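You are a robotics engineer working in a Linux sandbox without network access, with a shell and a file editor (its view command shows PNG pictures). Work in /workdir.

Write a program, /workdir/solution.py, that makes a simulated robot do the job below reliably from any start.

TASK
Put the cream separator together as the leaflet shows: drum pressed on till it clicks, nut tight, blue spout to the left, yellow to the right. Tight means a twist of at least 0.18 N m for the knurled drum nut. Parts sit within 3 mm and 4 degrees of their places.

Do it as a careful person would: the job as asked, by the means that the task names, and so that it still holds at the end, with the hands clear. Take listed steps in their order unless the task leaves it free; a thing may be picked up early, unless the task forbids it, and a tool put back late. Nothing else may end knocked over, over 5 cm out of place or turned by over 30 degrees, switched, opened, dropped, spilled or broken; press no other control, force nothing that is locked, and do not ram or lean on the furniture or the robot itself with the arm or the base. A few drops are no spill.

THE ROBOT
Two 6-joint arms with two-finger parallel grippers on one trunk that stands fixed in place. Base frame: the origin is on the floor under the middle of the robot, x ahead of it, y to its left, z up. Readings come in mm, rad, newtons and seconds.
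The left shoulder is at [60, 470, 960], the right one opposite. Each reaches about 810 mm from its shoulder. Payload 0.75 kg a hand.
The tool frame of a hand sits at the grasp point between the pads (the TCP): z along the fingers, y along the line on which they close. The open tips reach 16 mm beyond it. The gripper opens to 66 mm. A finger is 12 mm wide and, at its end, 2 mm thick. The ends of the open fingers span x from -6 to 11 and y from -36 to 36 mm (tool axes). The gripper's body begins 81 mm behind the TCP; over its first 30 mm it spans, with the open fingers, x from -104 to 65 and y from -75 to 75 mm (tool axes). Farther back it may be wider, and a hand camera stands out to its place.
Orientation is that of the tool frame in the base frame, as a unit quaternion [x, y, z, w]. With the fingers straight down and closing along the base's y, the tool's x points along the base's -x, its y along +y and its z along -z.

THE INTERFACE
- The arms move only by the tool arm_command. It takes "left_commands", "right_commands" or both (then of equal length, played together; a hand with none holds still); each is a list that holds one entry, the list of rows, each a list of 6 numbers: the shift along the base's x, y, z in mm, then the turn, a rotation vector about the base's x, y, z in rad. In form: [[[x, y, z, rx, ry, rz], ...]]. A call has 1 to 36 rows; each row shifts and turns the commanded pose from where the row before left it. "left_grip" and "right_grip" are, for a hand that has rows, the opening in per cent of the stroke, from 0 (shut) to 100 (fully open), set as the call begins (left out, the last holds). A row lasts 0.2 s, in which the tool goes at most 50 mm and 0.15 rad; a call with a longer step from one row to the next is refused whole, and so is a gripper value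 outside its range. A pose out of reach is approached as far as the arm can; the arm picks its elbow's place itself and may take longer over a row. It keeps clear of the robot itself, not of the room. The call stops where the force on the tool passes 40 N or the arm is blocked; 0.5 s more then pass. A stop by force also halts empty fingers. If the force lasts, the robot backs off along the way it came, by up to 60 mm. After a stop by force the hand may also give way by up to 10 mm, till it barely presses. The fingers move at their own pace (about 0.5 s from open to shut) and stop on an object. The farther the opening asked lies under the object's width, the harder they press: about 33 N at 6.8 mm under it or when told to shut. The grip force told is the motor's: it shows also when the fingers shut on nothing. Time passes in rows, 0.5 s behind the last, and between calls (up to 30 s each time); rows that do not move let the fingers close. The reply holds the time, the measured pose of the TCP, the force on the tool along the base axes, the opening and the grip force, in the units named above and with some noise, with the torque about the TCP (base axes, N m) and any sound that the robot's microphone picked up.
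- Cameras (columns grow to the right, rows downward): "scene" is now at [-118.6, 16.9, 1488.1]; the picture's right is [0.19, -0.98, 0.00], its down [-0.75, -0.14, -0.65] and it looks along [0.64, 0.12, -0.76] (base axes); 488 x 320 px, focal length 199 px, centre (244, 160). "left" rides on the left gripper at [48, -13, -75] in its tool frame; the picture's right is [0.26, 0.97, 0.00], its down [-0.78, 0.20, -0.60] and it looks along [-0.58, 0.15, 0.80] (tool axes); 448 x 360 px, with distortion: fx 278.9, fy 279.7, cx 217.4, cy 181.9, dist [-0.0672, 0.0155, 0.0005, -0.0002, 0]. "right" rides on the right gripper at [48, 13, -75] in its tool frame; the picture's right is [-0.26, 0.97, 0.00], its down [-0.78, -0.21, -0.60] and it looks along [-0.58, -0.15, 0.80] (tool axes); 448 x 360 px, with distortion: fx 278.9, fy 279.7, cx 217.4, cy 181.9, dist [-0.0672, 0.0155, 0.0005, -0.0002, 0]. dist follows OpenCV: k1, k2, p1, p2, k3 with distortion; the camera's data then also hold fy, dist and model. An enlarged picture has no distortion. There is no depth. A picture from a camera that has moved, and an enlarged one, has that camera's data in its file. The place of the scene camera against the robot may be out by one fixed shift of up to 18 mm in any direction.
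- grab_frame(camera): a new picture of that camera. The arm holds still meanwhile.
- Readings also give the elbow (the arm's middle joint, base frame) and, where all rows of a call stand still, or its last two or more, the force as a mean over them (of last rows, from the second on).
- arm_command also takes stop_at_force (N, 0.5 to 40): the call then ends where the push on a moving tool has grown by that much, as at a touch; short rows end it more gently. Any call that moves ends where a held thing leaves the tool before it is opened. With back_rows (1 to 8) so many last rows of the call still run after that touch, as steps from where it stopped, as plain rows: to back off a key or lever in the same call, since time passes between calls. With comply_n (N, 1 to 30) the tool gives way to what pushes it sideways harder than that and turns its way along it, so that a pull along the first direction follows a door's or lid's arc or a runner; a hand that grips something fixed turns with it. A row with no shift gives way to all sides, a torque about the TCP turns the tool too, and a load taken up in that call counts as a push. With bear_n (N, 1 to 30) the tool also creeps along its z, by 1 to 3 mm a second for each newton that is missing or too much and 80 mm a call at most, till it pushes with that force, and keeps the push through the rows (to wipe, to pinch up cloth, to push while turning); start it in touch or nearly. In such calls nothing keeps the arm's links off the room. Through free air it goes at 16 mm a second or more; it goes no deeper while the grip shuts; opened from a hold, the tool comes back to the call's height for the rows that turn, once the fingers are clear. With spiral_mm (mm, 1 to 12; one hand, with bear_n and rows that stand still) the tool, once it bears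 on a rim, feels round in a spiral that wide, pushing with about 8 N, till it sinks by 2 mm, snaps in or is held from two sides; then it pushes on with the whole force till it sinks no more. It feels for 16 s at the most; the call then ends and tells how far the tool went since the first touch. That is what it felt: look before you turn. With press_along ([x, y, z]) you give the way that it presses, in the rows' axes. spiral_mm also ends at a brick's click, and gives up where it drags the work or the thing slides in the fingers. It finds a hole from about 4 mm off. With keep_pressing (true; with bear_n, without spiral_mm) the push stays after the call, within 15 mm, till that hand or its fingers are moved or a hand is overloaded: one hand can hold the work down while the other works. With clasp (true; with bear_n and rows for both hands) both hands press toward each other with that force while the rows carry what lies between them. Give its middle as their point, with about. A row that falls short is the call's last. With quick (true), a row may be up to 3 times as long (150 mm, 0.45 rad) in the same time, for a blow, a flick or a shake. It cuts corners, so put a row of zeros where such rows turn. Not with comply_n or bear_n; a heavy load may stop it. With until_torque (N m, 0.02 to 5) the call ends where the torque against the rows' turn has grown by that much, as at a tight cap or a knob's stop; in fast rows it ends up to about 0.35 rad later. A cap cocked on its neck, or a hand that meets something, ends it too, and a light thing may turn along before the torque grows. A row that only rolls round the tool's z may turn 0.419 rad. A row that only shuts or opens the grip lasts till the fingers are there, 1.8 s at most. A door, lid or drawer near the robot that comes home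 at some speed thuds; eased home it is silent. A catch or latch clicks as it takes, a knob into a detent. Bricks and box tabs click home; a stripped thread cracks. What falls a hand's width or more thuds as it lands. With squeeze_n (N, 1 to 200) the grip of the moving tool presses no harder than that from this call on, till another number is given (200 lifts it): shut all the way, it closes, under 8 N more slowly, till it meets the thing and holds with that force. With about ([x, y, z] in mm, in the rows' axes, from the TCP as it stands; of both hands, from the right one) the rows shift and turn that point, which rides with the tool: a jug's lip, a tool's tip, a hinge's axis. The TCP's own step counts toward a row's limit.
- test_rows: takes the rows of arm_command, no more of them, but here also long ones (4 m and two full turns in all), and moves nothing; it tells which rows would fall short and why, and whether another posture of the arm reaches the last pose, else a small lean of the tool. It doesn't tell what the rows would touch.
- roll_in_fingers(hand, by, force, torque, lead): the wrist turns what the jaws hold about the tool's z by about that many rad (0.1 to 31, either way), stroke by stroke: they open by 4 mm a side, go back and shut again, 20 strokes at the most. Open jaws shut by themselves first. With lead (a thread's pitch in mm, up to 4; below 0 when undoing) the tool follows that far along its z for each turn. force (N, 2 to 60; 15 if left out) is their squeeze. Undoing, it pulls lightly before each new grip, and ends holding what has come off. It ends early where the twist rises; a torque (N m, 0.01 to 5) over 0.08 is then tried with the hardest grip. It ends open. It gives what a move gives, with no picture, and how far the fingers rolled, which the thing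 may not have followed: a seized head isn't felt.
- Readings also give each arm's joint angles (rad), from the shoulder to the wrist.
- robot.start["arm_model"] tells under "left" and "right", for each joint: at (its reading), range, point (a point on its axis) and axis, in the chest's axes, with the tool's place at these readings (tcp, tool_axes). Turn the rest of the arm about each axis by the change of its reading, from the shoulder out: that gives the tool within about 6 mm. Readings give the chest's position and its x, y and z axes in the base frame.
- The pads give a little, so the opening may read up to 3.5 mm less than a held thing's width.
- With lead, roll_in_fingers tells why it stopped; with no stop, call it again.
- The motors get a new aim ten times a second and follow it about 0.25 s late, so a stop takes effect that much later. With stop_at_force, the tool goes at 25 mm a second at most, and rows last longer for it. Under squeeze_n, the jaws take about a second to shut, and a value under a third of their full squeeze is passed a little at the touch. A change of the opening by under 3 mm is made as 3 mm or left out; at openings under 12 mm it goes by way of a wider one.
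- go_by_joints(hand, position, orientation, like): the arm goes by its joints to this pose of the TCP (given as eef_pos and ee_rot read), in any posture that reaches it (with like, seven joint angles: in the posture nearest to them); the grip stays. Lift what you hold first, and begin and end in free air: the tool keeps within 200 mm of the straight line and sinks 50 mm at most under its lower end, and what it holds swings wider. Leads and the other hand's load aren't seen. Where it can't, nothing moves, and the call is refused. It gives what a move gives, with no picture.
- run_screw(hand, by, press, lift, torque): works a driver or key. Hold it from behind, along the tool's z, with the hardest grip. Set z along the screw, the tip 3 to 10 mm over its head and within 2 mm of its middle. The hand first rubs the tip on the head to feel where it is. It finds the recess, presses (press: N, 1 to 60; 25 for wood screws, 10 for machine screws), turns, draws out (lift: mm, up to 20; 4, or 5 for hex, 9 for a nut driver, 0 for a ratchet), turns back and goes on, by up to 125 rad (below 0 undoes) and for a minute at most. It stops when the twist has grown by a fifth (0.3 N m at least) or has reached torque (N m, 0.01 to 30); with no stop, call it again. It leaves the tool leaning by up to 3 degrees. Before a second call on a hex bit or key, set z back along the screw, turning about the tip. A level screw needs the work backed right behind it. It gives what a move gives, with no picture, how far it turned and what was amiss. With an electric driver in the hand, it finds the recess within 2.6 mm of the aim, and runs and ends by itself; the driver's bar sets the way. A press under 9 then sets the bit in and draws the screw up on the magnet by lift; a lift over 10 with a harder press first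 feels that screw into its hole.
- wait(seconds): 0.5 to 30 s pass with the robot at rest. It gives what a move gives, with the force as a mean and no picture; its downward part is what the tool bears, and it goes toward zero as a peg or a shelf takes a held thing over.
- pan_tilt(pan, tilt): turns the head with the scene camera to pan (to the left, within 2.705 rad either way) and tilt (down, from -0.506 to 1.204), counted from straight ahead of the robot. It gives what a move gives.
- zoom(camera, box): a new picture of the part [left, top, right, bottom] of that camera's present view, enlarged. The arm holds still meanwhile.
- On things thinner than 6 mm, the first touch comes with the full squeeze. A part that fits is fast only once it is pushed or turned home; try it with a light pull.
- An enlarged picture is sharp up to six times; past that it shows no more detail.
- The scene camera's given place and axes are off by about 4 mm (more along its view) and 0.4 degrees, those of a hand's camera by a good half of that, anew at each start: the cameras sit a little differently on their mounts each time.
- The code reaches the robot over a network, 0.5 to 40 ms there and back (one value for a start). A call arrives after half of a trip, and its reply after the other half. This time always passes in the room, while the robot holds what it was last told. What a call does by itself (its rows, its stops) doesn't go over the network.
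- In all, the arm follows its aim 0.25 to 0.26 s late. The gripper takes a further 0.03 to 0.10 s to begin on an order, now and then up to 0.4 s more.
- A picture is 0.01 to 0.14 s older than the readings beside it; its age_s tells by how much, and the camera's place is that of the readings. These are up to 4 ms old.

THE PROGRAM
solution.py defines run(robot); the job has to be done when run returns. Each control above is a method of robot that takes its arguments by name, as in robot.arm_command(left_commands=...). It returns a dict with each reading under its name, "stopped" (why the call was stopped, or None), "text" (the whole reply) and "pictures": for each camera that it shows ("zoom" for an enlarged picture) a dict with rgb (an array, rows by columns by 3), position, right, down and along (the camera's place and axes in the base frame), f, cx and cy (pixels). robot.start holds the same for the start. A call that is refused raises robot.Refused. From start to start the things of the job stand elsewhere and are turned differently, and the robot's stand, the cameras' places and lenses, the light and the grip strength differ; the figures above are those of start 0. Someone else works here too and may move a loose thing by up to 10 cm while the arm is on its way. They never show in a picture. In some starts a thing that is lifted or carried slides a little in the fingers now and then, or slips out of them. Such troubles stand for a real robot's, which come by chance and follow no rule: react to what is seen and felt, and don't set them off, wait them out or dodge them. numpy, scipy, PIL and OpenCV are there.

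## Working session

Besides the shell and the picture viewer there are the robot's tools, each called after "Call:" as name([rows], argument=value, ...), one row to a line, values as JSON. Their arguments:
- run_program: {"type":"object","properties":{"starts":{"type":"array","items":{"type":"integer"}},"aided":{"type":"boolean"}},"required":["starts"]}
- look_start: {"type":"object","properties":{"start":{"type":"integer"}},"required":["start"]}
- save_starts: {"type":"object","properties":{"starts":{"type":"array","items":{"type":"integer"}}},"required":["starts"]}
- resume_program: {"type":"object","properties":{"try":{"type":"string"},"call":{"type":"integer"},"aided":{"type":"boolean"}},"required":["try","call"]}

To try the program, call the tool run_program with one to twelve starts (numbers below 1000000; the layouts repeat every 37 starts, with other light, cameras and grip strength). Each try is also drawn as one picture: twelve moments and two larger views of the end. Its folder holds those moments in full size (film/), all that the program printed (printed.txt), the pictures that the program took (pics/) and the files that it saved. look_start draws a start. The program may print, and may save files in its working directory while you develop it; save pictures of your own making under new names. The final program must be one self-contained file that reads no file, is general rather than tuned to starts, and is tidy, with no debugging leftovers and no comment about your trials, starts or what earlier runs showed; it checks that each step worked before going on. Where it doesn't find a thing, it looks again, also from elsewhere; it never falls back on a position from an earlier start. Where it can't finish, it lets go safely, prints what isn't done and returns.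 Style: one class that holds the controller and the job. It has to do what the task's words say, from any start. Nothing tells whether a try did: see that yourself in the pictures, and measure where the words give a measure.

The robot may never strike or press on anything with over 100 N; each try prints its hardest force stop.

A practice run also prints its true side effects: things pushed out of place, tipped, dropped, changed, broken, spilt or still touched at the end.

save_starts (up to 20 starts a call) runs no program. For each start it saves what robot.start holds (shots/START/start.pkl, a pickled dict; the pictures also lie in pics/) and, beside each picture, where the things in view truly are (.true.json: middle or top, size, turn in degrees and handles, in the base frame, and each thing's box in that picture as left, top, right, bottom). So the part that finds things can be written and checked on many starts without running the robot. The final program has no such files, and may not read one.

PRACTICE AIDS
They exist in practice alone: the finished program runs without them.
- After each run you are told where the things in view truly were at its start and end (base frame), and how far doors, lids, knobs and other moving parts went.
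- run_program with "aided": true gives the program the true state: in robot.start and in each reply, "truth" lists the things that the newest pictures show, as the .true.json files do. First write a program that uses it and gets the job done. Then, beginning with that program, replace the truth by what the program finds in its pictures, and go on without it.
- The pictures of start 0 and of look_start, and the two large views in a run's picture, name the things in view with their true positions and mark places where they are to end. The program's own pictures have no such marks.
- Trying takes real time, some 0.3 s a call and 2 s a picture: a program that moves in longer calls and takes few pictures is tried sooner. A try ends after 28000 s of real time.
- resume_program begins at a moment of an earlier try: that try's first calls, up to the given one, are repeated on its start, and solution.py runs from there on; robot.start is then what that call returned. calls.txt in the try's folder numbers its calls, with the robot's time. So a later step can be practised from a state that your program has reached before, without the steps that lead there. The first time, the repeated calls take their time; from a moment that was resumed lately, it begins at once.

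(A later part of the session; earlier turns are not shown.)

```bash
cd /workdir; cat src/d_consts.py src/e_state.py src/f_fit.py
```

```text
# ---------------------------------------------------------------- the job

# The parts in the leaflet's order, each with the height of its foot over the motor's when it is on.
SEATS = {"drum": 106.5, "cone": 122.0, "cover": 118.0, "nut": 162.0, "blue spout": 112.0, "yellow spout": 138.0,
         "chamber": 164.0, "float": 180.0, "bowl": 200.0, "stopper": 208.2}
GUIDES = {"cone": "drum", "cover": "drum", "nut": "drum", "yellow spout": "blue spout", "chamber": "yellow spout",
          "float": "chamber", "bowl": "chamber", "stopper": "bowl"}     # what centres a part, if not the motor
HEADINGS = {"blue spout": PI, "yellow spout": 0.0, "stopper": PI / 2}
# How far over its seat a part first meets a close fit.
GATES = {"drum": 18, "cone": 24, "cover": 16, "nut": 3, "blue spout": 14, "yellow spout": 7, "chamber": 7,
         "float": 4, "bowl": 6, "stopper": 18}
# Where round parts are held: distance of the place from the axis, its width, the opening for it,
# the height of the fingers' lowest point and of the place's top, and what speaks against it.
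HOLDS = {"drum": [(0, 13.8, 34, 37, 55.7, 0)], "cone": [(0, 21.6, 40, 22.5, 34, 0)],
         "cover": [(0, 34.6, 53, 30.5, 43, 0)], "nut": [(0, 28.8, 46, 2.5, 11, 0)],
         "blue spout": [(58.5, 3, 22, 15, 32, 0)],
         "yellow spout": [(0, 50.2, 65, 13, 22.2, 0), (58.5, 3, 24, 15, 32, 0.5)],
         "chamber": [(58.6, 3, 26, 22, 42.3, 0)],
         "float": [(0, 43.2, 57, 10, 16, 0), (0, 8, 22, 20.2, 23.1, 6)], "bowl": [(90, 3.8, 30, 57, 83.5, 0)]}
WALL_BEARING = ((0, 0.5, 0.8), (-4.5, 2.4, -1.0))      # by the tool's tilt, how far ahead of the TCP a wall is gripped
TIGHT_FITS = {"drum": 2.5, "stopper": 15.0}     # parts that have to be pressed home, from how far over their seats
FLOAT_DROP = 4.0                        # the float falls that far, so that no fingertip jams beside it in its well
THREAD, PITCH = 10.7, 1.75              # how far the nut is screwed down, in all and with each turn
TIGHT = 0.21                            # N m
LIGHT_GRIP, FIRM_GRIP = 8, 200          # limits for the squeeze, N
HOLD_DOWN = 22.0                        # N
RIM_PLACE = (-42, 0, 118.1)             # midway between where the open fingers lie on the motor's rim
LABEL_WIDTH = 1.05                      # the angle that the label spans on the motor
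SQUEEZES = {"cone": 4}                  # N, for parts that give in a hard grip
BY_SIZE = ("bowl", "yellow spout", "blue spout", "chamber", "drum", "cover", "cone", "float", "nut", "stopper")
SPOUTS = ("blue spout", "yellow spout")
WIDE = (*SPOUTS, "chamber", "bowl")
STACK = list(SEATS)[4:]                 # the parts that sit loosely on each other
LYING = [about(0, 1.63), about(0, 1.41) @ about(2, PI / 2)]      # the stopper, its handle flat or on end
TIPPED = {"drum": [1.96], "cone": [1.99], "cover": [1.88], "nut": [PI / 2], "float": [PI / 2]}
PROPPED = (0.25, 0.5)                   # how a part may lean when it has fallen on another one
ASKEW = (0.35, 0.7)                     # and when it has caught on its seat
DIRECT = 11.0                           # the cost up to which a part goes to its seat in one move
FIT = (2.2, 2.0, 2.8, 2.5)              # what a seated part may be off: mm sideways and upward, lean and turn
# How far from the motor's axis a part may be set down, if not 2 mm: some can't be corrected by themselves later.
OFF_AXIS = {"float": 1.4, "bowl": 1.4, "stopper": 3.0}
TURNS = about(2, np.radians(np.arange(0, 360, 10)))
PARKED = {hand: np.array([0.25 * side, -0.55, 1.95, 0, 1.6, 0]) for hand, side in SIDE.items()}
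# Ways out of a narrow place: how far up, and how far back toward the shoulder.
EXITS = ((0, 0), (25, 0), (50, 0), (50, 40), (90, 0), (90, 50), (90, 110), (140, 0), (140, 70), (140, 150), (200, 0),
         (200, 100), (200, 200), (270, 120), (30, 100))
# Where things are looked for: the motor in the base frame, the others from the board's middle.
MOTOR_ZONE = np.array([(380.0, -300), (720, 300)])
PARTS_ZONE = np.array([(-215.0, -530), (310, 530)])
LEAFLET_ZONE = np.array([(220.0, -500), (440, 200)])
MAP_CORNER, MAP_CELL, MAP_SHAPE = np.array([0.0, -900.0]), 2.0, (520, 900)

SCENE_ERROR = (12, 12, 12, 0.008, 0.008, 0.008)
ARM_ERRORS = {"joints": (0.025, 0.025, 0.025, 0.06, 0.06, 0.06), "base": (15, 15, 12, 0.01, 0.01, 0.01),
              "mount": (2.5, 2.5, 2.5, 0.004, 0.004, 0.004), "slack": (0.6, 0.6, 0.6, 0.003, 0.003, 0.003)}
# Log colours against the board's: brightness, red over blue, green over both.
COLOURS = {"motor": (0.32, -0.42, -0.05), "drum": (-0.24, -0.46, -0.06), "cone": (-0.48, -0.55, 0.31),
           "cover": (-0.2, -0.4, -0.06), "nut": (-0.22, 0.41, 0.13), "blue spout": (-0.33, -1.11, -0.07),
           "yellow spout": (-0.24, 0.41, 0.24), "chamber": (0.23, -0.41, -0.04), "float": (0.44, -0.5, -0.07),
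           "bowl": (-0.12, -0.55, -0.07), "stopper": (-0.68, -0.48, -0.06), "leaflet": (0.2, -0.5, -0.06)}
MATCHED, WELL_MATCHED = 0.4, 0.55       # share of an outline that lies on edges
# How far a part may have shifted and turned unseen: at rest, and in the hand (tool axes).
RESTING = (0.5, 0.5, 0.2, 0.004, 0.004, 0.004)
NUDGED = (6.0, 6.0, 2.0, 0.03, 0.03, 0.08)
MISJUDGED = (6.0, 6.0, 6.0, 0.03, 0.03, 0.08)
RELEASED = (1.0, 1.0, 2.5, 0.02, 0.02, 0.0)
GRIPPED = (2.0, 0.4, 2.0, 0.015, 0.04, 0.015)
HELD = (0.3, 0.1, 0.3, 0.003, 0.01, 0.003)
SLIPPED = (4.0, 0.5, 4.0, 0.04, 0.15, 0.04)
SLID = (12.0, 0.5, 12.0, 0.04, 0.3, 0.04)
UNSTEADY = (5.0, 5.0, 4.0, 0.15, 0.15, 0.1)
DROPPED = (10.0, 10.0, 6.0, 0.15, 0.15, 0.1)
SCREWED = (0.1, 0.1, 0.6, 0.003, 0.003, 0.0)
SUNK = (0.0, 0.0, 2.0, 0.0, 0.0, 0.0)   # the nut, on its thread
CREPT = (0.3, 0.3, 0.0, 0.0, 0.0, 0.0)  # the motor, on the board
PUSHED = (3.0, 3.0, 0.0, 0.0, 0.0, 0.0)
SHEAR = 0.5                             # a part of the stack, on the one under it


class Stuck(Exception):
    """The job can't go on."""


def round_grips(name):
    for radius, width, opening, floor, top, cost in HOLDS[name]:
        for tilt in np.radians(np.arange(0, 70 if radius else 115, 7.5)):
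            pad = moved(tool_pointing(0, tilt), PAD)
            touching = pad[pad[:, 2] < pad[:, 2].min() + top - floor]
            middle = np.interp(tilt, *WALL_BEARING) if radius else touching[:, 0].mean()
            for side in {radius, -radius}:
                tools = TURNS @ frame((-middle, side, floor - pad[:, 2].min())) @ tool_pointing(0, tilt)
                yield Record(tools=tools, ready=tools, width=width, opening=opening, wall=radius, slewed=False,
                             cost=cost + 1.5 * tilt ** 2)


def stopper_grips():
    """Across the handle, along it, or by the stem. From a slewed hand the stopper turns into the grip."""
    places = [((0, 0, 96), 12, 36 + 0.4 * abs(slew), 0, slew, abs(slew) / 5) for slew in range(-48, 49, 8)]
    places += [((-14, 0, 96), 12, 26 + 0.2 * abs(slew), 0, slew, 3 + abs(slew) / 5) for slew in range(-48, 49, 6)]
    places += [((0, 0, 96), 44, 64, 90 + turn, 0, 0.5 + abs(turn) / 6) for turn in (0, -14, 14)]
    places += [((0, 0, height), 9, 26, turn, 0, 3) for height in (70, 52, 34) for turn in range(0, 180, 15)]
    for (place, width, opening, turn, slew, cost), depth in itertools.product(places, (8, 3.5)):
        for tilt in np.radians(np.arange(0, 100, 5) if place[2] > 90 else np.arange(45, 136, 7.5)):
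            tools, ready = (about(2, np.radians([turn, turn + 180])) @ frame(place) @ tool_pointing(heading, tilt)
                            @ frame((-3.5, 0, depth - 16)) for heading in (0, np.radians(slew)))
            yield Record(tools=tools, ready=ready, width=width, opening=opening, wall=0, slewed=slew != 0,
                         cost=cost + 0.5 * tilt ** 2 + (depth < 8))


def tube_grips(name):
    """Across the end of a spout's tube, to turn it where it sits."""
    body = SHAPES[name][1]
    end = moved(body.place, (body.profile[-1, 1] - 9) * UP)
    for tilt, roll in itertools.product(np.radians(np.arange(20, 80, 10)), np.radians(np.arange(-45, 46, 15))):
        tools = frame(end, (0, roll, 0)) @ tool_pointing(PI / 2, tilt) @ TURNS[::18] @ frame((-3, 0, -4))
        yield Record(tools=tools, ready=tools, width=18.6, opening=38, wall=0, slewed=False,
                     cost=(tilt - 1) ** 2 + 3 * roll ** 2)


@functools.lru_cache(maxsize=None)
def grips_of(name, covered=False):
    """The kinds of grip on a part: tool poses in its axes at several turns, ready to shut and when shut."""
    if covered and name in SPOUTS:
        return list(tube_grips(name))
    return [kind for kind in (stopper_grips() if name == "stopper" else round_grips(name))
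            if kind.wall or not touches("left", kind.tools[0], kind.width + 6, DENSE[name])]


def map_cells(points):
    cells = ((points[:, :2] - MAP_CORNER) / MAP_CELL).astype(int).clip(0, np.subtract(MAP_SHAPE, 1))
    return cells[:, 0], cells[:, 1]


class Assembler:
    """The controller and the job."""

    def __init__(self, robot):
        self.robot = robot
        self.random = np.random.default_rng(0)
        keys = ["scene", *itertools.product(SIDE, ARM_ERRORS), *SHAPES]
        self.slot = {key: slice(6 * i, 6 * i + 6) for i, key in enumerate(keys)}
        self.state = np.zeros(6 * len(keys))
        self.cov = np.diag(np.r_[SCENE_ERROR, np.tile(np.ravel(list(ARM_ERRORS.values())), 2),
                                 np.zeros(6 * len(SHAPES))] ** 2)
        self.anchor = {}        # part -> (frame that its error counts in, its pose in that frame)
        self.held = {}          # part -> hand
        self.seated = []        # parts that ride with the motor
        self.facing = 0.0       # how far the separator's left and right are turned from the robot's
        self.handled = set()    # parts that may have fallen over
        self.move = None        # the move during which a hand grips something
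        self.clicks = 0
        self.read(robot.start)
        self.looked_from = dict(self.q)
        self.plain = {}         # camera -> (a plain picture, the camera's place on what carries it)
        for hand in SIDE:
            pic = picture(hand, robot.start["pictures"][hand])
            self.plain[hand] = pic, inv(self.reading[hand]) @ pic.given
        self.aim = {hand: self.command_for(hand, self.q[hand]) for hand in SIDE}
        self.trim = {hand: np.zeros(6) for hand in SIDE}

    # ------------------------------------------------------------ what is believed

    def read(self, reply):
        self.now = reply
        self.clicks += any(sound in str(reply.get("heard")) for sound in ("snap", "click"))
        self.reading = {hand: frame(reply[hand + "_eef_pos"],
                                    Rotation.from_quat(reply[hand + "_ee_rot"]).as_rotvec()) for hand in SIDE}
        self.q = {hand: joint_angles(inv(frame(SHOULDERS[hand])) @ self.reading[hand]) for hand in SIDE}

    def error(self, key, state=None):
        return (self.state if state is None else state)[self.slot[key]]

    def links(self, hand, q=None, state=None):
        """The true poses of an arm's links at the given joint readings."""
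        base = frame(SHOULDERS[hand]) @ twist(self.error((hand, "base"), state))
        links = [base @ link for link in link_frames(
            (self.q[hand] if q is None else q) + self.error((hand, "joints"), state))]
        return links[:5] + [links[5] @ twist(self.error((hand, "slack"), state))]

    def tool(self, hand, state=None):
        return self.links(hand, state=state)[5]

    def solve(self, hand, tools):
        """The joint readings at which the tool truly has the given poses."""
        base = frame(SHOULDERS[hand]) @ twist(self.error((hand, "base")))
        q = joint_angles(inv(base) @ tools @ inv(twist(self.error((hand, "slack")))))
        q[..., 2] = np.where(q[..., 2] < ELBOW_BEND + 0.1, 0, q[..., 2])
        return q - self.error((hand, "joints"))

    def camera(self, pic, state=None):
        if pic.camera == "scene":
            return pic.given @ twist(self.error("scene", state))
        return (self.tool(pic.camera, state) @ inv(self.reading[pic.camera]) @ pic.given
                @ twist(self.error((pic.camera, "mount"), state)))

    def pose(self, name, state=None):
        pivot, rest = self.anchor[name]
        carrier = (self.tool(self.held[name], state) if name in self.held
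                   else self.pose("motor", state) if name in self.seated else np.eye(4))
        return carrier @ pivot @ twist(self.error(name, state)) @ rest

    def assume(self, name, pose, spread, hand=None):
        """Begins a new belief about a part: resting, or riding with a hand (spread in tool axes)."""
        self.forget(name)
        if hand:
            self.held[name] = hand
            self.anchor[name] = np.eye(4), inv(self.tool(hand)) @ pose
        else:
            pivot = frame(moved(pose, SHAPES[name][0].centre))
            self.anchor[name] = pivot, inv(pivot) @ pose
        self.cov[self.slot[name], self.slot[name]] = np.diag(np.square(spread))

    def count_as_seated(self, name, pose=None):
        pose = inv(self.pose("motor")) @ (self.pose(name) if pose is None else pose)
        if name in WIDE:
            pose = frame((*pose[:2, 3], SEATS[name]), (0, 0, yaw(pose)))
        self.assume(name, pose, RESTING)
        self.seated.append(name)

    def covered(self, name):
        """Whether another part has been set on this one."""
        return any(GUIDES.get(other) == name for other in self.seated)

    def forget(self, name):
        self.seated = [other for other in self.seated if other != name]
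        self.held.pop(name, None)
        self.anchor.pop(name, None)
        self.state[self.slot[name]] = self.cov[self.slot[name]] = self.cov[:, self.slot[name]] = 0

    def arm_bodies(self, hand, q=None, width=None):
        """The bodies of an arm with their poses, the two fingers first."""
        links = self.links(hand, q)
        half = (self.now[hand + "_gripper_width"] if width is None else width) / 2
        fingers = [(FINGER, links[5] @ np.diag([1, side, 1, 1]) @ frame((0, half, 0))) for side in (1, -1)]
        return (fingers + [(body, links[5]) for body in PALM + [CAMERA_CASE[hand]]]
                + [(ARM_LINK, links[1]), (ARM_LINK, links[2])])

    def obstacles(self, pic, state=None):
        """Everything that may hide something from a picture's camera."""
        found = [entry for name in self.anchor if name != "board"
                 for entry in as_obstacles(SHAPES[name], self.pose(name, state))]
        for hand in SIDE:
            shift = np.eye(4) if state is None else self.tool(hand, state) @ inv(self.tool(hand))
            bodies = self.arm_bodies(hand)[:2 if hand == pic.camera else None]
            found += [(body, inv(shift @ pose), 2.5 if body is FINGER else 5.0) for body, pose in bodies]
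        return found

    # ------------------------------------------------------------ fitting shapes to pictures

    def sensitivity(self, pose_of, keys, state):
        """How a pose shifts and turns in the room with each entry of the state."""
        rates, back = np.zeros((6, len(state))), inv(pose_of(state))
        for key in keys:
            for i in range(self.slot[key].start, self.slot[key].stop):
                change = pose_of(state + 1e-6 * (np.arange(len(state)) == i)) @ back - np.eye(4)
                rates[:, i] = change[(0, 1, 2, 2, 0, 1), (3, 3, 3, 1, 2, 0)] / 1e-6
        return rates

    def views(self, pics, names, state):
        """One record for each body in each picture: its visible outline and what moves it there."""
        def arm(hand):
            return [(hand, kind) for kind in ARM_ERRORS] if hand in SIDE else []

        found, part_rates = [], {}
        for pic in pics:
            camera, obstacles = self.camera(pic, state), self.obstacles(pic, state)
            camera_rates = self.sensitivity(lambda s: self.camera(pic, s), arm(pic.camera) or ["scene"], state)
            for name, body in ((name, body) for name in names for body in SHAPES[name]):
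                pose = self.pose(name, state)
                points, tangents = visible_outline(pic, camera, [body], pose, obstacles)
                if len(points) < 8:
                    continue
                if name not in part_rates:
                    keys = [name] + arm(self.held.get(name)) + ["motor"] * (name in self.seated)
                    part_rates[name] = self.sensitivity(lambda s: self.pose(name, s), keys, state)
                scale = pic.focal[0] / np.median(norm(moved(pose, points) - camera[:3, 3], axis=1))
                found.append(Record(pic=pic, name=name, body=body, points=points, tangents=tangents, scale=scale,
                                    rates=part_rates[name] - camera_rates, quality=0.0))
        return found

    def traced(self, view, state):
        """A view's pixels and normals, and the pixels' rates with the part's shift and turn."""
        pose = self.pose(view.name, state)
        points = moved(pose, view.points)
        pixels, normals, rates = trace(view.pic, self.camera(view.pic, state), points,
                                       view.tangents @ pose[:3, :3].T)
        return pixels, normals, np.concatenate([rates, np.cross(points[:, None], rates)], -1)

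    def search(self, views, state):
        """Samples the state within its uncertainty for the one whose outlines lie best on edges."""
        values, vectors = np.linalg.eigh(self.cov)
        root = vectors * np.sqrt(values.clip(0))
        every, parts = 1 + sum(len(view.points) for view in views) // 300, []
        for view in views:
            pixels, normals, rates = (array[::every] for array in self.traced(view, state))
            parts.append((view.pic, pixels, normals, rates @ (view.rates @ root)))
        across = np.vstack([(normals[..., None] * rates).sum(1) for _, _, normals, rates in parts])
        _, sway, ways = np.linalg.svd(across / np.sqrt(len(across)), full_matrices=False)
        if sway[0] < 1.5:
            return state
        ways, sway = ways[sway > 0.4][:10], sway[sway > 0.4][:10]
        blur = 2 ** int(np.clip(np.log2(sway[0] / 2.5), 1, 3))
        trials = self.random.normal(size=(int(np.clip(300 * np.prod(np.maximum(sway / blur, 1)), 600, 12000)),
                                          len(sway))) * 1.2
        trials[0] = 0
        while True:
            trials = trials.astype(np.float32)
            score = sum(agreement(pic, (rates @ ways.T).astype(np.float32) @ trials.T
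                                  + pixels[..., None].astype(np.float32), normals, max(blur, 1.2))
                        for pic, pixels, normals, rates in parts) / len(across) - 0.004 * (trials ** 2).sum(1)
            best = trials[np.argsort(-score)[:25]]
            if blur < 1:
                return state + root @ ways.T @ best[0]
            spread = np.minimum(0.6 * blur / sway, 0.6)
            trials = np.vstack([best] + [best + spread * self.random.normal(size=best.shape) for _ in range(30)])
            blur /= 1.7

    def refine(self, views, state):
        """Pulls the outlines on to the nearest edges; gives the new state and what was learnt."""
        size = len(state)
        for reach in (3.5, 2.5, 2.0):
            rows = []
            for view in views:
                pixels, normals, rates = self.traced(view, state)
                coarse = max(1.0, 0.4 * view.scale)
                gaps, clear = nearest_edges(view.pic, pixels, normals, reach * coarse)
                rows.append((view, (normals[..., None] * rates).sum(1), gaps, clear, coarse))
            start = state
            for _ in range(3):
                information, pull = np.zeros((size, size)), np.zeros(size)
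                for view, rates, gaps, clear, coarse in rows:
                    rest = (gaps - rates @ (view.rates @ (state - start))) / coarse
                    view.quality = np.mean((clear > 0) * np.exp(-rest ** 2))
                    weights = (clear / (1 + (rest / (0.3 * reach)) ** 2) ** 2 * min(1, 30 / len(gaps))
                               / (0.3 ** 2 + (0.2 * view.scale) ** 2))
                    own = rates.T @ (rates * weights[:, None])
                    information += view.rates.T @ own @ view.rates
                    pull += view.rates.T @ (rates.T @ (weights * gaps) + own @ (view.rates @ (start - self.state)))
                state = self.state + np.linalg.solve(np.eye(size) + self.cov @ information, self.cov @ pull)
        return state, information

    def fit(self, pics, names):
        """Updates the belief from the parts that match their pictures; gives all the views."""
        views = self.views(pics, names, self.state)
        if not views:
            return views
        state = self.search(views, self.state)
        if state is not self.state:
            views = self.views(pics, names, state)
        state, information = self.refine(views, state)
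        good = [view for view in views if view.quality > MATCHED]
        if good:
            if len(good) < len(views):
                state, information = self.refine(good, state)
            cov = np.linalg.solve(np.eye(len(state)) + self.cov @ information, self.cov)
            self.state, self.cov = state, (cov + cov.T) / 2
        return views
```

```bash
cd /workdir; cat src/g_find.py src/h_motion.py
```

```text
    # ------------------------------------------------------------ finding things

    def ground(self, points, doubt=0.0):
        """The height of the board or the table under the points; within a doubt of the edge, the table's."""
        if "board" not in self.anchor:
            return np.full(points.shape[:-1], TABLE + BOARD_THICKNESS)
        on_board = (abs(points[..., :2] - self.pose("board")[:2, 3]) < BOARD_HALF - doubt).all(-1)
        return TABLE + BOARD_THICKNESS * on_board

    def resting(self, name, spot, attitude):
        """The pose of a part with its middle over a spot, lowered on to the ground."""
        pose = frame((*(spot[:2] - moved(attitude, SHAPES[name][0].centre)[:2]), 0)) @ attitude
        points = moved(pose, SPARSE[name])
        return raised(pose, self.ground(spot) - moved(pose, SKINS[name])[:, 2].min()
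                      if np.ptp(self.ground(points)) == 0 else (self.ground(points) - points[:, 2]).max())

    def sunk(self, name, state=None):
        """How deep a part would reach into the ground where it is believed to be."""
        points = moved(self.pose(name, state), DENSE[name])
        return (self.ground(points, 2.5) - points[:, 2]).max()

    def colour(self, pic, name, state):
        camera = self.camera(pic, state)
        points = moved(self.pose(name, state), DENSE[name][:600])
        points = points + unit(camera[:3, 3] - points)
        points = points[in_picture(pic, moved(inv(camera), points))]
        points = points[unhidden(points, camera[:3, 3], self.obstacles(pic, state))]
        if len(points) < 5:
            return None
        columns, rows = project(pic, moved(inv(camera), points)).round().astype(int).T
        red, green, blue = np.log(pic.rgb[rows, columns].mean(0) + 1)
        return np.array([(red + green + blue) / 3, red - blue, green - (red + blue) / 2])

    def colour_match(self, pic, name, state):
        colour, board = (self.colour(pic, key, state) if key in self.anchor else None for key in (name, "board"))
        if colour is None or board is None:
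            return 1.0
        return 1 / (1 + norm((colour - board - COLOURS[name]) / (0.7, 0.45, 0.18)) ** 4)

    def unexplained(self, pic):
        """The picture without the edges of the things that are known already."""
        to_camera, covered = inv(self.camera(pic)), np.zeros(pic.field.shape, np.uint8)
        bodies = [(body, self.pose(name)) for name in self.anchor if name != "board" for body in SHAPES[name]]
        for hand in SIDE:
            bodies += self.arm_bodies(hand)[:2 if hand == pic.camera else None]
        for body, pose in bodies:
            points = moved(to_camera @ pose, body.skin[::len(body.skin) // 1500 + 1])
            points = points[(points[:, 2] > 25) & (abs(points[:, :2]).max(1) < 1.3 * points[:, 2])]
            if len(points):
                cv2.fillConvexPoly(covered, cv2.convexHull(project(pic, points).round().astype(np.int32)), 1)
        field = pic.field * (cv2.dilate(covered, np.ones((5, 5))) == 0)
        return Record(**{**vars(pic), "field": field, "blurred": {}})

    def proposals(self, pic, name, attitudes, low, high):
        """The likeliest resting poses of a part within a rectangle, best first."""
        pic, camera, found = self.unexplained(pic), self.camera(pic), []
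        bodies = SHAPES[name][:1] if name in SPOUTS else SHAPES[name]
        counts = np.ceil((high - low) / 160).astype(int)
        cell = (high - low) / counts
        offsets = np.stack(np.meshgrid(*(np.arange(-c / 2, c / 2, 4) for c in cell), [0]), -1).reshape(-1, 3)
        for index, attitude in itertools.product(np.ndindex(*counts), attitudes):
            spot = np.r_[low + (np.array(index) + 0.5) * cell, 0]
            pose = frame(spot - moved(attitude, bodies[0].centre)) @ attitude
            pose = raised(pose, self.ground(spot) - moved(pose, SPARSE[name])[:, 2].min())
            points, tangents = visible_outline(pic, camera, bodies, pose, as_obstacles(bodies, pose), 7)
            if len(points) < 8:
                continue
            points = moved(pose, points)
            normals = trace(pic, camera, points, tangents @ pose[:3, :3].T)[1]
            shifts = offsets + np.outer(self.ground(spot + offsets) - self.ground(spot), UP)
            local = (moved(inv(camera), points).astype(np.float32)[:, None]
                     + (shifts @ camera[:3, :3]).astype(np.float32))
            scores = agreement(pic, project(pic, local).transpose(0, 2, 1), normals, 2.5) / (len(points) + 10)
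            for _ in range(2):
                best = scores.argmax()
                found.append((scores[best], spot + offsets[best], attitude))
                scores[norm(offsets - offsets[best], axis=1) < 25] = -1
        chosen = []
        for _, spot, attitude in sorted(found, key=lambda entry: -entry[0]):
            if len(chosen) < 10 and all(norm(spot - other) > 15 or abs(attitude - turned).max() > 0.5
                                        for other, turned in chosen):
                chosen.append((spot, attitude))
        return chosen

    def spout_turn(self, pics, name, pose):
        """The turn of a spout about its axis that lays its tube where the pictures show one."""
        def scores(trials):
            middle, total, count = trials[len(trials) // 2], 0.0, 10
            for pic, camera in zip(pics, cameras):
                points, tangents = visible_outline(pic, camera, SHAPES[name][1:], middle,
                                                   as_obstacles(SHAPES[name], middle), 3)
                normals = trace(pic, camera, moved(middle, points), tangents @ middle[:3, :3].T)[1]
                pixels = np.stack([project(pic, moved(trial, points)) for trial in inv(camera) @ trials], -1)
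                total, count = total + agreement(pic, pixels, normals, 2.5), count + len(points)
            return total / count

        cameras, turns = [self.camera(pic) for pic in pics], about(2, np.radians(np.arange(900) * 0.4))
        return turns[np.argmax([scores(trials) for trials in (pose @ turns).reshape(-1, 9, 4, 4)])]

    def guesses(self, pic, name, spot, attitude):
        """Poses near a proposal with their spreads: on the board, on the table, and across the board's edge."""
        pose = self.resting(name, spot, attitude)
        spin = 0.0 if name in ROUND and abs(attitude[2, 2]) > 0.99 else 0.1
        if name in SPOUTS:
            pose = pose @ self.spout_turn([pic], name, pose)
        if abs(attitude[2, 2]) < 0.99 and name in SEATS:
            return [(pose, UNSTEADY)]
        level = raised(pose, self.ground(spot) - moved(pose, SKINS[name])[:, 2].min())
        flat = (5, 5, 0.3, 0.003, 0.003, spin)
        if name not in SEATS:
            return [(level, flat)]
        heights = moved(attitude, SKINS[name])[:, 2]
        foot = norm(SKINS[name][heights < heights.min() + 1, :2], axis=1).max()
        ray, found = moved(level, SHAPES[name][0].centre) - self.camera(pic)[:3, 3], []
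        for floor in (TABLE, TABLE + BOARD_THICKNESS):
            shift = ray / ray[2] * (floor - self.ground(spot))
            away = (spot + shift - self.pose("board")[:3, 3])[:2]
            beyond = abs(away) - BOARD_HALF
            if beyond.max() > foot - 3 if floor == TABLE else beyond.max() < 3:
                found.append((frame(shift) @ level, flat))
        if -10 < beyond.max() < foot + 10 and foot > BOARD_THICKNESS:
            outward = np.r_[np.sign(away) * (beyond == beyond.max()), 0]
            slope = np.arctan(BOARD_THICKNESS / (foot + max(beyond.max(), 0)))
            tipped = frame(turn=slope * np.cross(UP, outward)) @ frame(turn=untwist(pose)[3:])
            found.append((self.resting(name, spot, tipped), (5, 5, 2, 0.08, 0.08, spin)))
        return found

    def askew(self, name):
        """Poses, with their spreads, in which a part may have come to lie across its seat."""
        middle = frame(SHAPES[name][0].centre)
        leans = [np.eye(4)] + [turn @ about(0, tilt) @ inv(turn) for tilt in ASKEW for turn in TURNS[::4]]
        return [(self.rest(name) @ middle @ attitude @ inv(middle), UNSTEADY) for attitude in leans]

    def candidates(self, pic, name, ways, low, high):
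        """Poses, with their spreads, in which a picture may show a part: in a rectangle, by groups of attitudes."""
        self.forget(name)
        return [guess for way in ways for proposal in self.proposals(pic, name, way, low, high)
                for guess in self.guesses(pic, name, *proposal)]

    def find(self, name, pics, candidates):
        """Takes the candidate pose for a part that the pictures bear out best, if any; gives the evidence."""
        self.forget(name)
        best, most = None, 0.0
        for pose, spread in candidates:
            self.assume(name, pose, spread)
            views = self.views(pics, [name], self.state)
            if views:
                state = self.search(views, self.state)
                views = self.views(pics, [name], state)
            if views:
                state, _ = self.refine(views, state)
                count = sum(len(view.points) for view in views)
                quality = (sum(view.quality * len(view.points) for view in views) / count
                           * self.colour_match(pics[0], name, state))
                evidence = (quality - 0.35) * np.sqrt(count)
                if quality > 0.45 and evidence > max(most, 1.1) and self.sunk(name, state) < 6.5:
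                    best, most = (self.pose(name, state), spread), evidence
            self.forget(name)
        if best:
            self.assume(name, best[0], np.array(best[1]) * 0.6)
            self.fit(pics, [name])
            pivot, rest = self.anchor[name]
            ray = self.camera(pics[0])[:3, 3] - pivot[:3, 3]
            self.anchor[name] = frame(ray / ray[2] * max(self.sunk(name) - 0.5, 0)) @ pivot, rest
        return most

    # ------------------------------------------------------------ moving

    def command_for(self, hand, q, sense=0.0, push=0.0):
        """The pose to command so that the soft joints, moving in a sense, rest at q and push down."""
        links = link_frames(q)
        weight, effort = weight_torques(links), joint_torques(links, links[5][:3, 3], -push * UP)
        play = JOINT_PLAY + (0, 0.001 * abs(weight[1]), 0, 0, 0, 0)
        sense = np.clip(sense + effort / 0.1, -1, 1)
        return frame(SHOULDERS[hand]) @ link_frames(q + JOINT_GIVE * (effort - weight) + play * sense)[5]

    def send(self, hand, poses, **options):
        """Plays commanded poses as rows; tells whether they all ran."""
        rows = []
        for pose in poses:
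            step = np.r_[(pose - self.aim[hand])[:3, 3], untwist(pose @ inv(self.aim[hand]))[3:]]
            count = int(max(norm(step[:3]) / 48, norm(step[3:]) / 0.145)) + 1
            rows += [(step / count).tolist()] * count
            self.aim[hand] = pose
        for first in range(0, len(rows), 36):
            self.read(self.robot.arm_command(**{hand + "_commands": [rows[first:first + 36]]}, **options))
            if self.now["stopped"] or "out of reach" in self.now["text"]:
                for halted in SIDE if self.now["stopped"] else [hand]:
                    self.aim[halted], self.trim[halted] = self.command_for(halted, self.q[halted]), np.zeros(6)
                return False
        return True

    def drive(self, hand, path, speed=30.0, push=0.0, learn=True, **options):
        """Follows joint angles from where the arm is, at so many mm a row, easing in and out."""
        fine = [self.q[hand]]
        for q in path:
            fine += list(np.linspace(fine[-1], q, int(abs(q - fine[-1]).max() / 0.05) + 2)[1:])
        tools = [link_frames(q)[5] for q in fine]
        steps = np.array([untwist(inv(a) @ b) for a, b in zip(tools, tools[1:])])
        way = np.r_[0, np.cumsum(np.maximum(norm(steps[:, :3], axis=1) / speed, norm(steps[:, 3:], axis=1) / 0.11))]
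        count = int(way[-1]) + (3 if way[-1] > 1.5 else 2)
        pace = np.minimum(np.minimum(np.arange(count), np.arange(count)[::-1]) + 1, 3)
        marks = np.cumsum(pace) / pace.sum() * way[-1]
        poses, last, sense = [], fine[0], np.zeros(6)
        for q in np.stack([np.interp(marks, way, column) for column in np.transpose(fine)], 1):
            sense = np.clip(sense + (q - last) / (0.001, 0.001, 0.002, 0.003, 0.003, 0.004), -1, 1)
            poses.append(self.command_for(hand, q + self.trim[hand], sense, push))
            last = q
        done = self.send(hand, poses, **options)
        if done and learn:
            self.trim[hand] += 0.3 * np.clip(fine[-1] - self.q[hand], -0.012, 0.012)
        return done

    def grip(self, hand, opening, relax=True, **options):
        """Sets the fingers, as a rule after taking the pull off the joints so that these don't slip meanwhile."""
        if relax:
            self.send(hand, [self.command_for(hand, self.q[hand] + self.trim[hand])])
        self.send(hand, [self.aim[hand]] * 3, **{hand + "_grip": min(100 * opening / STROKE, 100)}, **options)
        return self.now[hand + "_gripper_width"]

    def line(self, hand, start, end):
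        """Joint angles along a straight move of the tool, or None if it leaves the joints' ranges."""
        step = untwist(inv(start) @ end)
        shares = np.linspace(0, 1, int(norm(step[:3]) / 8 + norm(step[3:]) / 0.1) + 2)[1:]
        path = self.solve(hand, np.array([start @ twist(share * step) for share in shares]))
        return list(path) if within_range(path, 0.08).all() else None

    def slide(self, hand, tool, speed=12.0, **options):
        """Moves the tool straight to a pose."""
        path = self.line(hand, self.tool(hand), tool)
        return path is not None and self.drive(hand, path, speed, **options)

    def settle(self, hand, tool, sideways=0.8, upright=2.0):
        """Corrects until the tool is at a pose, within so many mm; tells whether it got near."""
        def miss():
            now = self.tool(hand)
            return norm(np.r_[(now - tool)[:3, 3] / (sideways, sideways, upright), untwist(inv(tool) @ now)[3:] / 0.02])

        for tolerance in (1, 1, 1, 1.2, 1.4, 1.7):
            if miss() < tolerance or not self.slide(hand, tool):
                break
        return miss() < 3

    # ------------------------------------------------------------ keeping clear

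    def terrain(self, hand=None, without=None, extra=()):
        """Height maps of all that stands in a hand's way, with a narrow and a wide margin."""
        spots = MAP_CORNER + MAP_CELL * (np.indices(MAP_SHAPE).transpose(1, 2, 0) + 0.5)
        heights = np.where(spots[..., 0] < TRUNK_FRONT, TRUNK_TOP, self.ground(spots)).astype(np.float32)
        clouds = [moved(self.pose(name), SKINS[name]) for name in self.anchor
                  if name not in (without, "board") and self.held.get(name, "") != hand]
        if hand:
            clouds += self.arm_points(OTHER[hand])
        points = np.vstack(clouds + list(extra))
        np.maximum.at(heights, map_cells(points), points[:, 2].astype(np.float32))
        return Record(narrow=cv2.dilate(heights, np.ones((3, 3))) + 1.0,
                      wide=cv2.dilate(heights, cv2.getStructuringElement(cv2.MORPH_ELLIPSE, (15, 15))) + 12.0)

    def arm_points(self, hand, q=None):
        """Clouds of points that lie round an arm."""
        return [moved(pose, body.skin) + shift for body, pose in self.arm_bodies(hand, q)
                for shift in ((8, 8, 8), (8, -8, 8), (-8, 8, 8), (-8, -8, 8))]

    def hand_points(self, hand, width):
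        """Points on a hand in tool axes, with the part that it holds."""
        finger = FINGER.skin + (0, width / 2, 0)
        palm = [body.skin + 3 * unit(body.skin - body.centre) for body in PALM + [CAMERA_CASE[hand]]]
        return np.vstack([finger, finger * (1, -1, 1)] + palm)

    def clearance(self, hand, q, points, heights):
        """How far the given points of the tool and the forearm stay above a height map."""
        links = self.links(hand, q)
        points = np.vstack([moved(links[5], points), moved(links[2], ARM_LINK.skin)])
        return (points[:, 2] - heights[map_cells(points)]).min()

    def route(self, hand, goal, opening):
        """A clear path to the joint angles: straight, or by way of raised ends."""
        if abs(goal - self.q[hand]).max() < 0.02:
            return [goal]
        terrain = self.terrain(hand)
        points = np.vstack([self.hand_points(hand, opening)] + [
            moved(inv(self.tool(hand)) @ self.pose(name), SPARSE[name]) for name in self.held
            if self.held[name] == hand])

        def exits(q):
            tool = self.links(hand, q)[5]
            homeward = unit(np.r_[SHOULDERS[hand][:2] - tool[:2, 3], 0])
            floor = min(0, self.clearance(hand, q, points, terrain.narrow)) - 0.5
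            for rise, back in EXITS:
                for aside in (0, 25, -25, 70, -70):
                    path = self.line(hand, tool, frame(rise * UP + back * homeward + aside * np.cross(UP, homeward))
                                     @ tool)
                    if (path is not None and self.clearance(hand, path[-1], points, terrain.wide) > 0
                            and all(self.clearance(hand, p, points, terrain.narrow) > floor for p in path)):
                        yield rise + back + 4 * abs(aside), path
                        break

        def free(a, b):
            return all(self.clearance(hand, q, points, terrain.wide) > 0
                       for q in np.linspace(a, b, int((abs(b - a) @ (60, 50, 35, 20, 20, 12))) + 2))

        pairs = sorted(itertools.product(exits(self.q[hand]), exits(goal)), key=lambda pair: pair[0][0] + pair[1][0])
        for detour in ([], [PARKED[hand] * (0, 1, 1, 1, 1, 1) + (goal[0], 0, 0, 0, 0, 0)], [PARKED[hand]]):
            for (_, out), (_, back) in pairs:
                stops = [out[-1], *detour, back[-1]]
                if all(free(a, b) for a, b in zip(stops, stops[1:])):
                    return out + detour + back[::-1] + [goal]
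        return None

    def travel(self, hand, goal, opening=None):
        """Takes a hand to the joint angles through free air; an empty one changes its opening there."""
        width = self.now[hand + "_gripper_width"]
        path = self.route(hand, goal, width if opening is None else opening)
        if path is None:
            return False
        if opening is not None and abs(opening - width) > 2:
            self.grip(hand, opening, relax=False)
        return self.drive(hand, path)

    def park(self, hand):
        return abs(self.q[hand] - PARKED[hand]).max() < 0.1 or self.travel(hand, PARKED[hand])

    def park_both(self):
        for hand in SIDE:
            self.park(hand)
```

```bash
cd /workdir; cat dev.py | head -220; cat ev.sh; ls runs/046_start127 runs/046_start127/ov | head -150
```

```text
"""dev wrapper: logging, overlays, checkpoints"""
import sys,os,time,pickle,traceback; sys.path.insert(0,'/workdir')
import numpy as np,cv2
from PIL import Image
import sep
from sep import *
np.set_printoptions(precision=2,suppress=True,linewidth=220)
NAMES={'separator motor':'motor','separator drum':'drum','dividing cone':'cone','drum cover':'cover','knurled drum nut':'nut','skim milk spout':'blue spout','cream spout':'yellow spout','float chamber':'chamber','milk float':'float','separator bowl':'bowl','milk stopper':'stopper','dairy board':'board'}
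LOG=open('log.txt','w') if os.path.basename(os.getcwd())!='workdir' else sys.stdout
def log(*a): print(*a,file=LOG,flush=True)
class Spy:
    def __init__(s,robot,n=0): s.r=robot; s.n=n; s.start=robot.start; s.Refused=robot.Refused; s.truth={}; s.rec=[]; s.note(robot.start)
    def note(s,r):
        for t in r.get('truth') or []:
            if t['name'] in NAMES: s.truth[NAMES[t['name']]]=t
    def __getattr__(s,k):
        f=getattr(s.r,k)
        def g(**kw):
            s.n+=1; t=time.time(); r=f(**kw); s.note(r); r['real']=time.time()-t
            s.rec.append((s.n,k,kw,{a:b for a,b in r.items() if a not in('pictures','truth','arm_model')}))
            extra=[l for l in r['text'].split('\n') if not l.startswith(('t:','left_','right_','chest','head')) and 'joints allow' not in l and not l.startswith('stops so far')] if k not in('zoom','grab_frame') else []
            if r.get('stopped') or extra: log(f'   !{s.n} {k}',r.get('stopped'),' | '.join(extra)[:300])
            return r
        return g
def ov(a,pic,views):
    im=pic.rgb.copy(); sc=1 if im.shape[1]>600 else 2
    im=cv2.resize(im,None,fx=sc,fy=sc,interpolation=cv2.INTER_CUBIC)
    for v in views:
        if v.pic is pic:
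            for p in (a.traced(v,a.state)[0]+.5)*sc-.5: cv2.circle(im,tuple(np.round(p*16).astype(int)),14,(0,255,0) if v.quality>MATCHED else (255,0,0),-1,cv2.LINE_AA,4)
    return im
def fmt(u): return '[%.1f %.1f %.1f|%.1f %.1f %.1f]'%(*u[:3],*np.degrees(u[3:]))
class Dev(Assembler):
    quiet=0; shots=0
    def rel(s,n):
        P=s.pose(n); M=s.pose('motor'); a=P[:3,2]
        return '(%.1f %.1f %.1f tilt %.1f %.1f%s)'%(*(P-M)[:3,3],np.degrees(np.arcsin(a[0])),np.degrees(np.arcsin(a[1])),'' if n in ROUND else ' yaw %.1f'%np.degrees(np.arctan2(P[1,0],P[0,0])))
    def err(s,n):
        T=s.robot.truth
        if n not in T or 'motor' not in T: return ''
        L=SKINS[n]; c=moved(s.pose(n),(L.max(0)+L.min(0))/2); o=np.array([*T['motor']['centre'][:2],758])-s.pose('motor')[:3,3]
        return 'err%s tt%s'%((c+o-T[n]['centre']).round(1),T[n]['tilt'])
    def match(s,pics,name):
        pre=pickle.dumps(s.pack()); s._v=[]; q=super().match(pics,name); n=s.robot.n; tag=f'{n:04d}'
        while os.path.exists(f'ov/{tag}.pkl'): tag+='b'
        os.makedirs('ov',exist_ok=True); pickle.dump((pre,[{**{k:getattr(p,k) for k in('camera','given','rgb','bend','focal','centre')}} for p in pics],name),open(f'ov/{tag}.pkl','wb'))
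        for p in pics: Image.fromarray(ov(s,p,s._v)).save(f'ov/{tag}_{p.camera}.jpg',quality=88)
        log(f' {tag} match {name} q'+'/'.join('%.2f'%x for x in q),' '.join(p.camera[0].upper()+':'+','.join(f'{v.name[:3]}{v.quality*100:.0f}'+(f'/{len(v.points)}' if v.name==name else '') for v in s._v if v.pic is p and (v.name==name or v.quality<.5)) for p in pics),s.rel(name) if name in s.anchor else '',s.err(name) if name in s.anchor else '')
        return q
    def fit(s,pics,names):
        s._v=super().fit(pics,names); return s._v
    def find(s,name,*a,**k):
        t=time.time(); e=super().find(name,*a,**k); log(f' {s.robot.n} find {name} {e:.1f} {time.time()-t:.0f}s',s.rel(name) if e and 'motor' in s.anchor else '',s.err(name) if e and 'motor' in s.anchor else ''); return e
    def drive(s,hand,path,*a,**k):
        r=super().drive(hand,path,*a,**k); want=s.links(hand,path[-1])[5]; T=s.tool(hand)
        log(f'  {s.robot.n} drive {hand[0]} {len(path)}{"" if r else " FAILED"} miss',fmt(np.r_[(T-want)[:3,3],untwist(T@inv(want))[3:]]),'F',np.round(s.now[hand+'_contact_force']).astype(int),'w%.1f'%s.now[hand+'_gripper_width'],k or ''); return r
    def grip(s,hand,opening,**k):
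        w=super().grip(hand,opening,**k); log(f'  {s.robot.n} grip {hand[0]} {opening:.0f} -> {w} f{s.now[hand+"_grasp_force"]}'); return w
    def route(s,*a,**k):
        t=time.time(); r=super().route(*a,**k)
        if r is None or time.time()-t>2: log('  route',a[0],r is not None,'%.1fs'%(time.time()-t))
        return r
    def plan(s,name,*a,**k):
        t=time.time(); m=super().plan(name,*a,**k)
        if m is None: log('PLAN',name,None)
        else:
            T=s.pose(name)@m.tool if name in s.anchor else m.tool; G=m.goal@m.hold; f=lambda T:np.degrees(np.arccos(-T[2,2]))
            log(f'PLAN {name} {m.hand} w{m.kind.width:.0f} tilt {f(T):.0f}->{f(G):.0f} final {m.final} cost {m.cost:.1f} {time.time()-t:.1f}s')
        return m
    def transfer(s,m):
        s.checkpoint(m.name[:3]+str(s.robot.n)); r=super().transfer(m); log('TRANSFER',m.name,r,s.misfit(m.name,s.rest(m.name)) if m.name in s.anchor and m.final else ''); tr(s,m.name); return r
    def motor_heading(s):
        r=super().motor_heading(); log('HEADING %.1f'%np.degrees(r)); tr(s,'nut'); return r
    def turn_nut(s,st,*a):
        r=super().turn_nut(st,*a); T=s.robot.truth
        o=OTHER[st.hand]; log('STROKE',a,r,'h%.1f'%(s.pose('nut')-s.pose('motor'))[2,3],*([f"rel {(T['nut']['yaw']-T['motor']['yaw'])%360:.0f} z{T['nut']['centre'][2]:.0f} motor {T['motor']['centre'][:2]} {T['motor']['yaw']:.0f}"] if 'nut' in T and 'motor' in T else []),'helper',np.round(s.now[o+'_contact_force']).astype(int),(s.tool(o)-s.pose('motor'))[:3,3].round(1)); return r
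    def inspect(s,l):
        r=super().inspect(l); log('INSPECT',r); est(s); return r
    def put_right(s): s.checkpoint('right'); return super().put_right()
    def tighten(s): s.checkpoint('tighten'); return super().tighten()
    def astray(s,p):
        r=super().astray(p)
        if r: log(f' {s.robot.n} ASTRAY',r,[(v.name[:3],round(v.quality,2),len(v.points)) for v in s._v if v.name in r]); os.makedirs('ov',exist_ok=True); Image.fromarray(ov(s,p,s._v)).save(f'ov/{s.robot.n:04d}_astray.jpg',quality=85)
        return r
    def pack(s): return {k:v for k,v in vars(s).items() if k not in('robot','_v','plain')}
    def checkpoint(s,tag):
        s.read(s.robot.wait(seconds=0.5)); log(f'CHECKPOINT {tag} call {s.robot.n}')
        pickle.dump((s.pack(),s.plain,s.robot.n,s.robot.truth),open(f'ck_{tag}.pkl','wb'))
def _wrap(k):
    def f(s,*a,**kw):
        r=getattr(Assembler,k)(s,*a,**kw)
        if not r or k in('press',): log(f' {s.robot.n} {k.upper()}',r)
        return r
    setattr(Dev,k,f)
for k in('take_positions','bear_down','approach','take','lift','finish','bring','align','lower','press','insert','put_back','search_for','watch','travel','settle'): _wrap(k)
def start(robot,cls=Dev,resume=None):
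    if resume is None: return cls(Spy(robot))
    d,plain,n,truth=pickle.load(open(resume,'rb')); a=cls.__new__(cls); vars(a).update(d); a.plain=plain; a.robot=Spy(robot,n); a.robot.truth={**truth,**a.robot.truth}; a.read(robot.start); return a
def guarded(a,f):
    t=time.time()
    try: f(a)
    except Exception: log(traceback.format_exc()); print('CRASH',traceback.format_exc()[-400:])
    pickle.dump(a.robot.rec,open('rec.pkl','wb')); R=a.robot.rec; T=[e[3]['t'] for e in R if 't' in e[3]] or [0]; log('END calls',a.robot.n,'real %.0fs sim %.0fs cpu %.0fs'%(time.time()-t,T[-1]-T[0],time.process_time()),{k:(sum(e[1]==k for e in R),round(sum(e[3]['real'] for e in R if e[1]==k))) for k in {e[1] for e in R}})
def tr(a,n):
    T=a.robot.truth
    if n not in T or 'motor' not in T: return
    M=np.array([*T['motor']['centre'][:2],758]); t=T[n]; L=SKINS[n]
    P=frame(t['centre'],(0,0,np.radians(t['yaw'])))@frame(-(L.max(0)+L.min(0))/2)
    log('TRUE',n,(P[:3,3]-M).round(1),'yaw',t['yaw'],'tilt',t['tilt'],'foot',np.array(t['foot_top_z'])-758,'motor',T['motor']['centre'],T['motor']['yaw'])

def est(a):
    ns=[n for n in STACK if n in a.seated]; T=a.robot.truth
    log('EST',*[f"{n[:3]}{a.off_axis(n).round(1)}"+('' if n in ROUND else '%.1f'%np.degrees(np.arctan2(*a.pose(n)[1::-1,0]))) for n in ns])
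    if 'motor' in T: log('TRU',*[f"{n[:3]}{np.subtract(T[n]['centre'],T['motor']['centre'])[:2]-(0,{'blue spout':40,'yellow spout':-33}.get(n,0))}{T[n]['yaw']:.0f}/{T[n]['centre'][2]:.0f}" for n in ns if n in T],'motor',T['motor']['centre'][:2],T['motor']['yaw'])
#!/bin/bash
# events of a run folder
grep -v -E "^  [0-9]+ (drive . [0-9]+ miss|grip)|^ [0-9]+b* match|CHECKPOINT|^STROKE|^TRUE|find .*err|None stops so far" /workdir/runs/$1/log.txt | cut -c1-${2:-150}
runs/046_start127:
calls.txt
ck_blu650.pkl
ck_blu695.pkl
ck_blu730.pkl
ck_con121.pkl
ck_cov169.pkl
ck_dru63.pkl
ck_nut224.pkl
ck_sto30.pkl
ck_tighten.pkl
ck_yel1025.pkl
ck_yel1090.pkl
ck_yel1123.pkl
ck_yel784.pkl
ck_yel816.pkl
ck_yel852.pkl
ck_yel882.pkl
ck_yel909.pkl
ck_yel947.pkl
ck_yel964.pkl
film
film.png
log.txt
ov
pics
printed.txt
rec.pkl
solution.py

runs/046_start127/ov:
0010.pkl
0010_scene.jpg
0012.pkl
0012_left.jpg
0014.pkl
0014_left.jpg
0016.pkl
0016_left.jpg
0019.pkl
0019_right.jpg
0021.pkl
0021_right.jpg
0023.pkl
0023_right.jpg
0034.pkl
0034_right.jpg
0036.pkl
0036_right.jpg
0038.pkl
0038_right.jpg
0042.pkl
0042_right.jpg
0042b.pkl
0042b_right.jpg
0047.pkl
0047_left.jpg
0047_right.jpg
0047_scene.jpg
0047b.pkl
0047b_left.jpg
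0047b_right.jpg
0047b_scene.jpg
0051.pkl
0051_left.jpg
0051_right.jpg
0051_scene.jpg
0051b.pkl
0051b_left.jpg
0051b_right.jpg
0051b_scene.jpg
0057.pkl
0057_left.jpg
0057_right.jpg
0057_scene.jpg
0068.pkl
0068_left.jpg
0070.pkl
0070_left.jpg
0072.pkl
0072_left.jpg
0080.pkl
0080_left.jpg
0090.pkl
0090_left.jpg
0090_right.jpg
0090_scene.jpg
0090b.pkl
0090b_left.jpg
0090b_right.jpg
0090b_scene.jpg
0090bb.pkl
0090bb_left.jpg
0090bb_right.jpg
0090bb_scene.jpg
0097.pkl
0097_left.jpg
0097_right.jpg
0097_scene.jpg
0103.pkl
0103_left.jpg
0103_right.jpg
0103_scene.jpg
0115.pkl
0115_left.jpg
0115_right.jpg
0115_scene.jpg
0126.pkl
0126_left.jpg
0128.pkl
0128_left.jpg
0130.pkl
0130_left.jpg
0134.pkl
0134_left.jpg
0141.pkl
0141_left.jpg
0141_right.jpg
0141_scene.jpg
0148.pkl
0148_left.jpg
0148_right.jpg
0148_scene.jpg
0154.pkl
0154_left.jpg
0154_right.jpg
0154_scene.jpg
0163.pkl
0163_left.jpg
0163_right.jpg
0163_scene.jpg
0174.pkl
0174_right.jpg
0176.pkl
0176_right.jpg
0178.pkl
0178_right.jpg
0185.pkl
0185_right.jpg
0194.pkl
0194_left.jpg
0194_right.jpg
0194_scene.jpg
0203.pkl
0203_left.jpg
0203_right.jpg
0203_scene.jpg
0209.pkl
0209_left.jpg
0209_right.jpg
```

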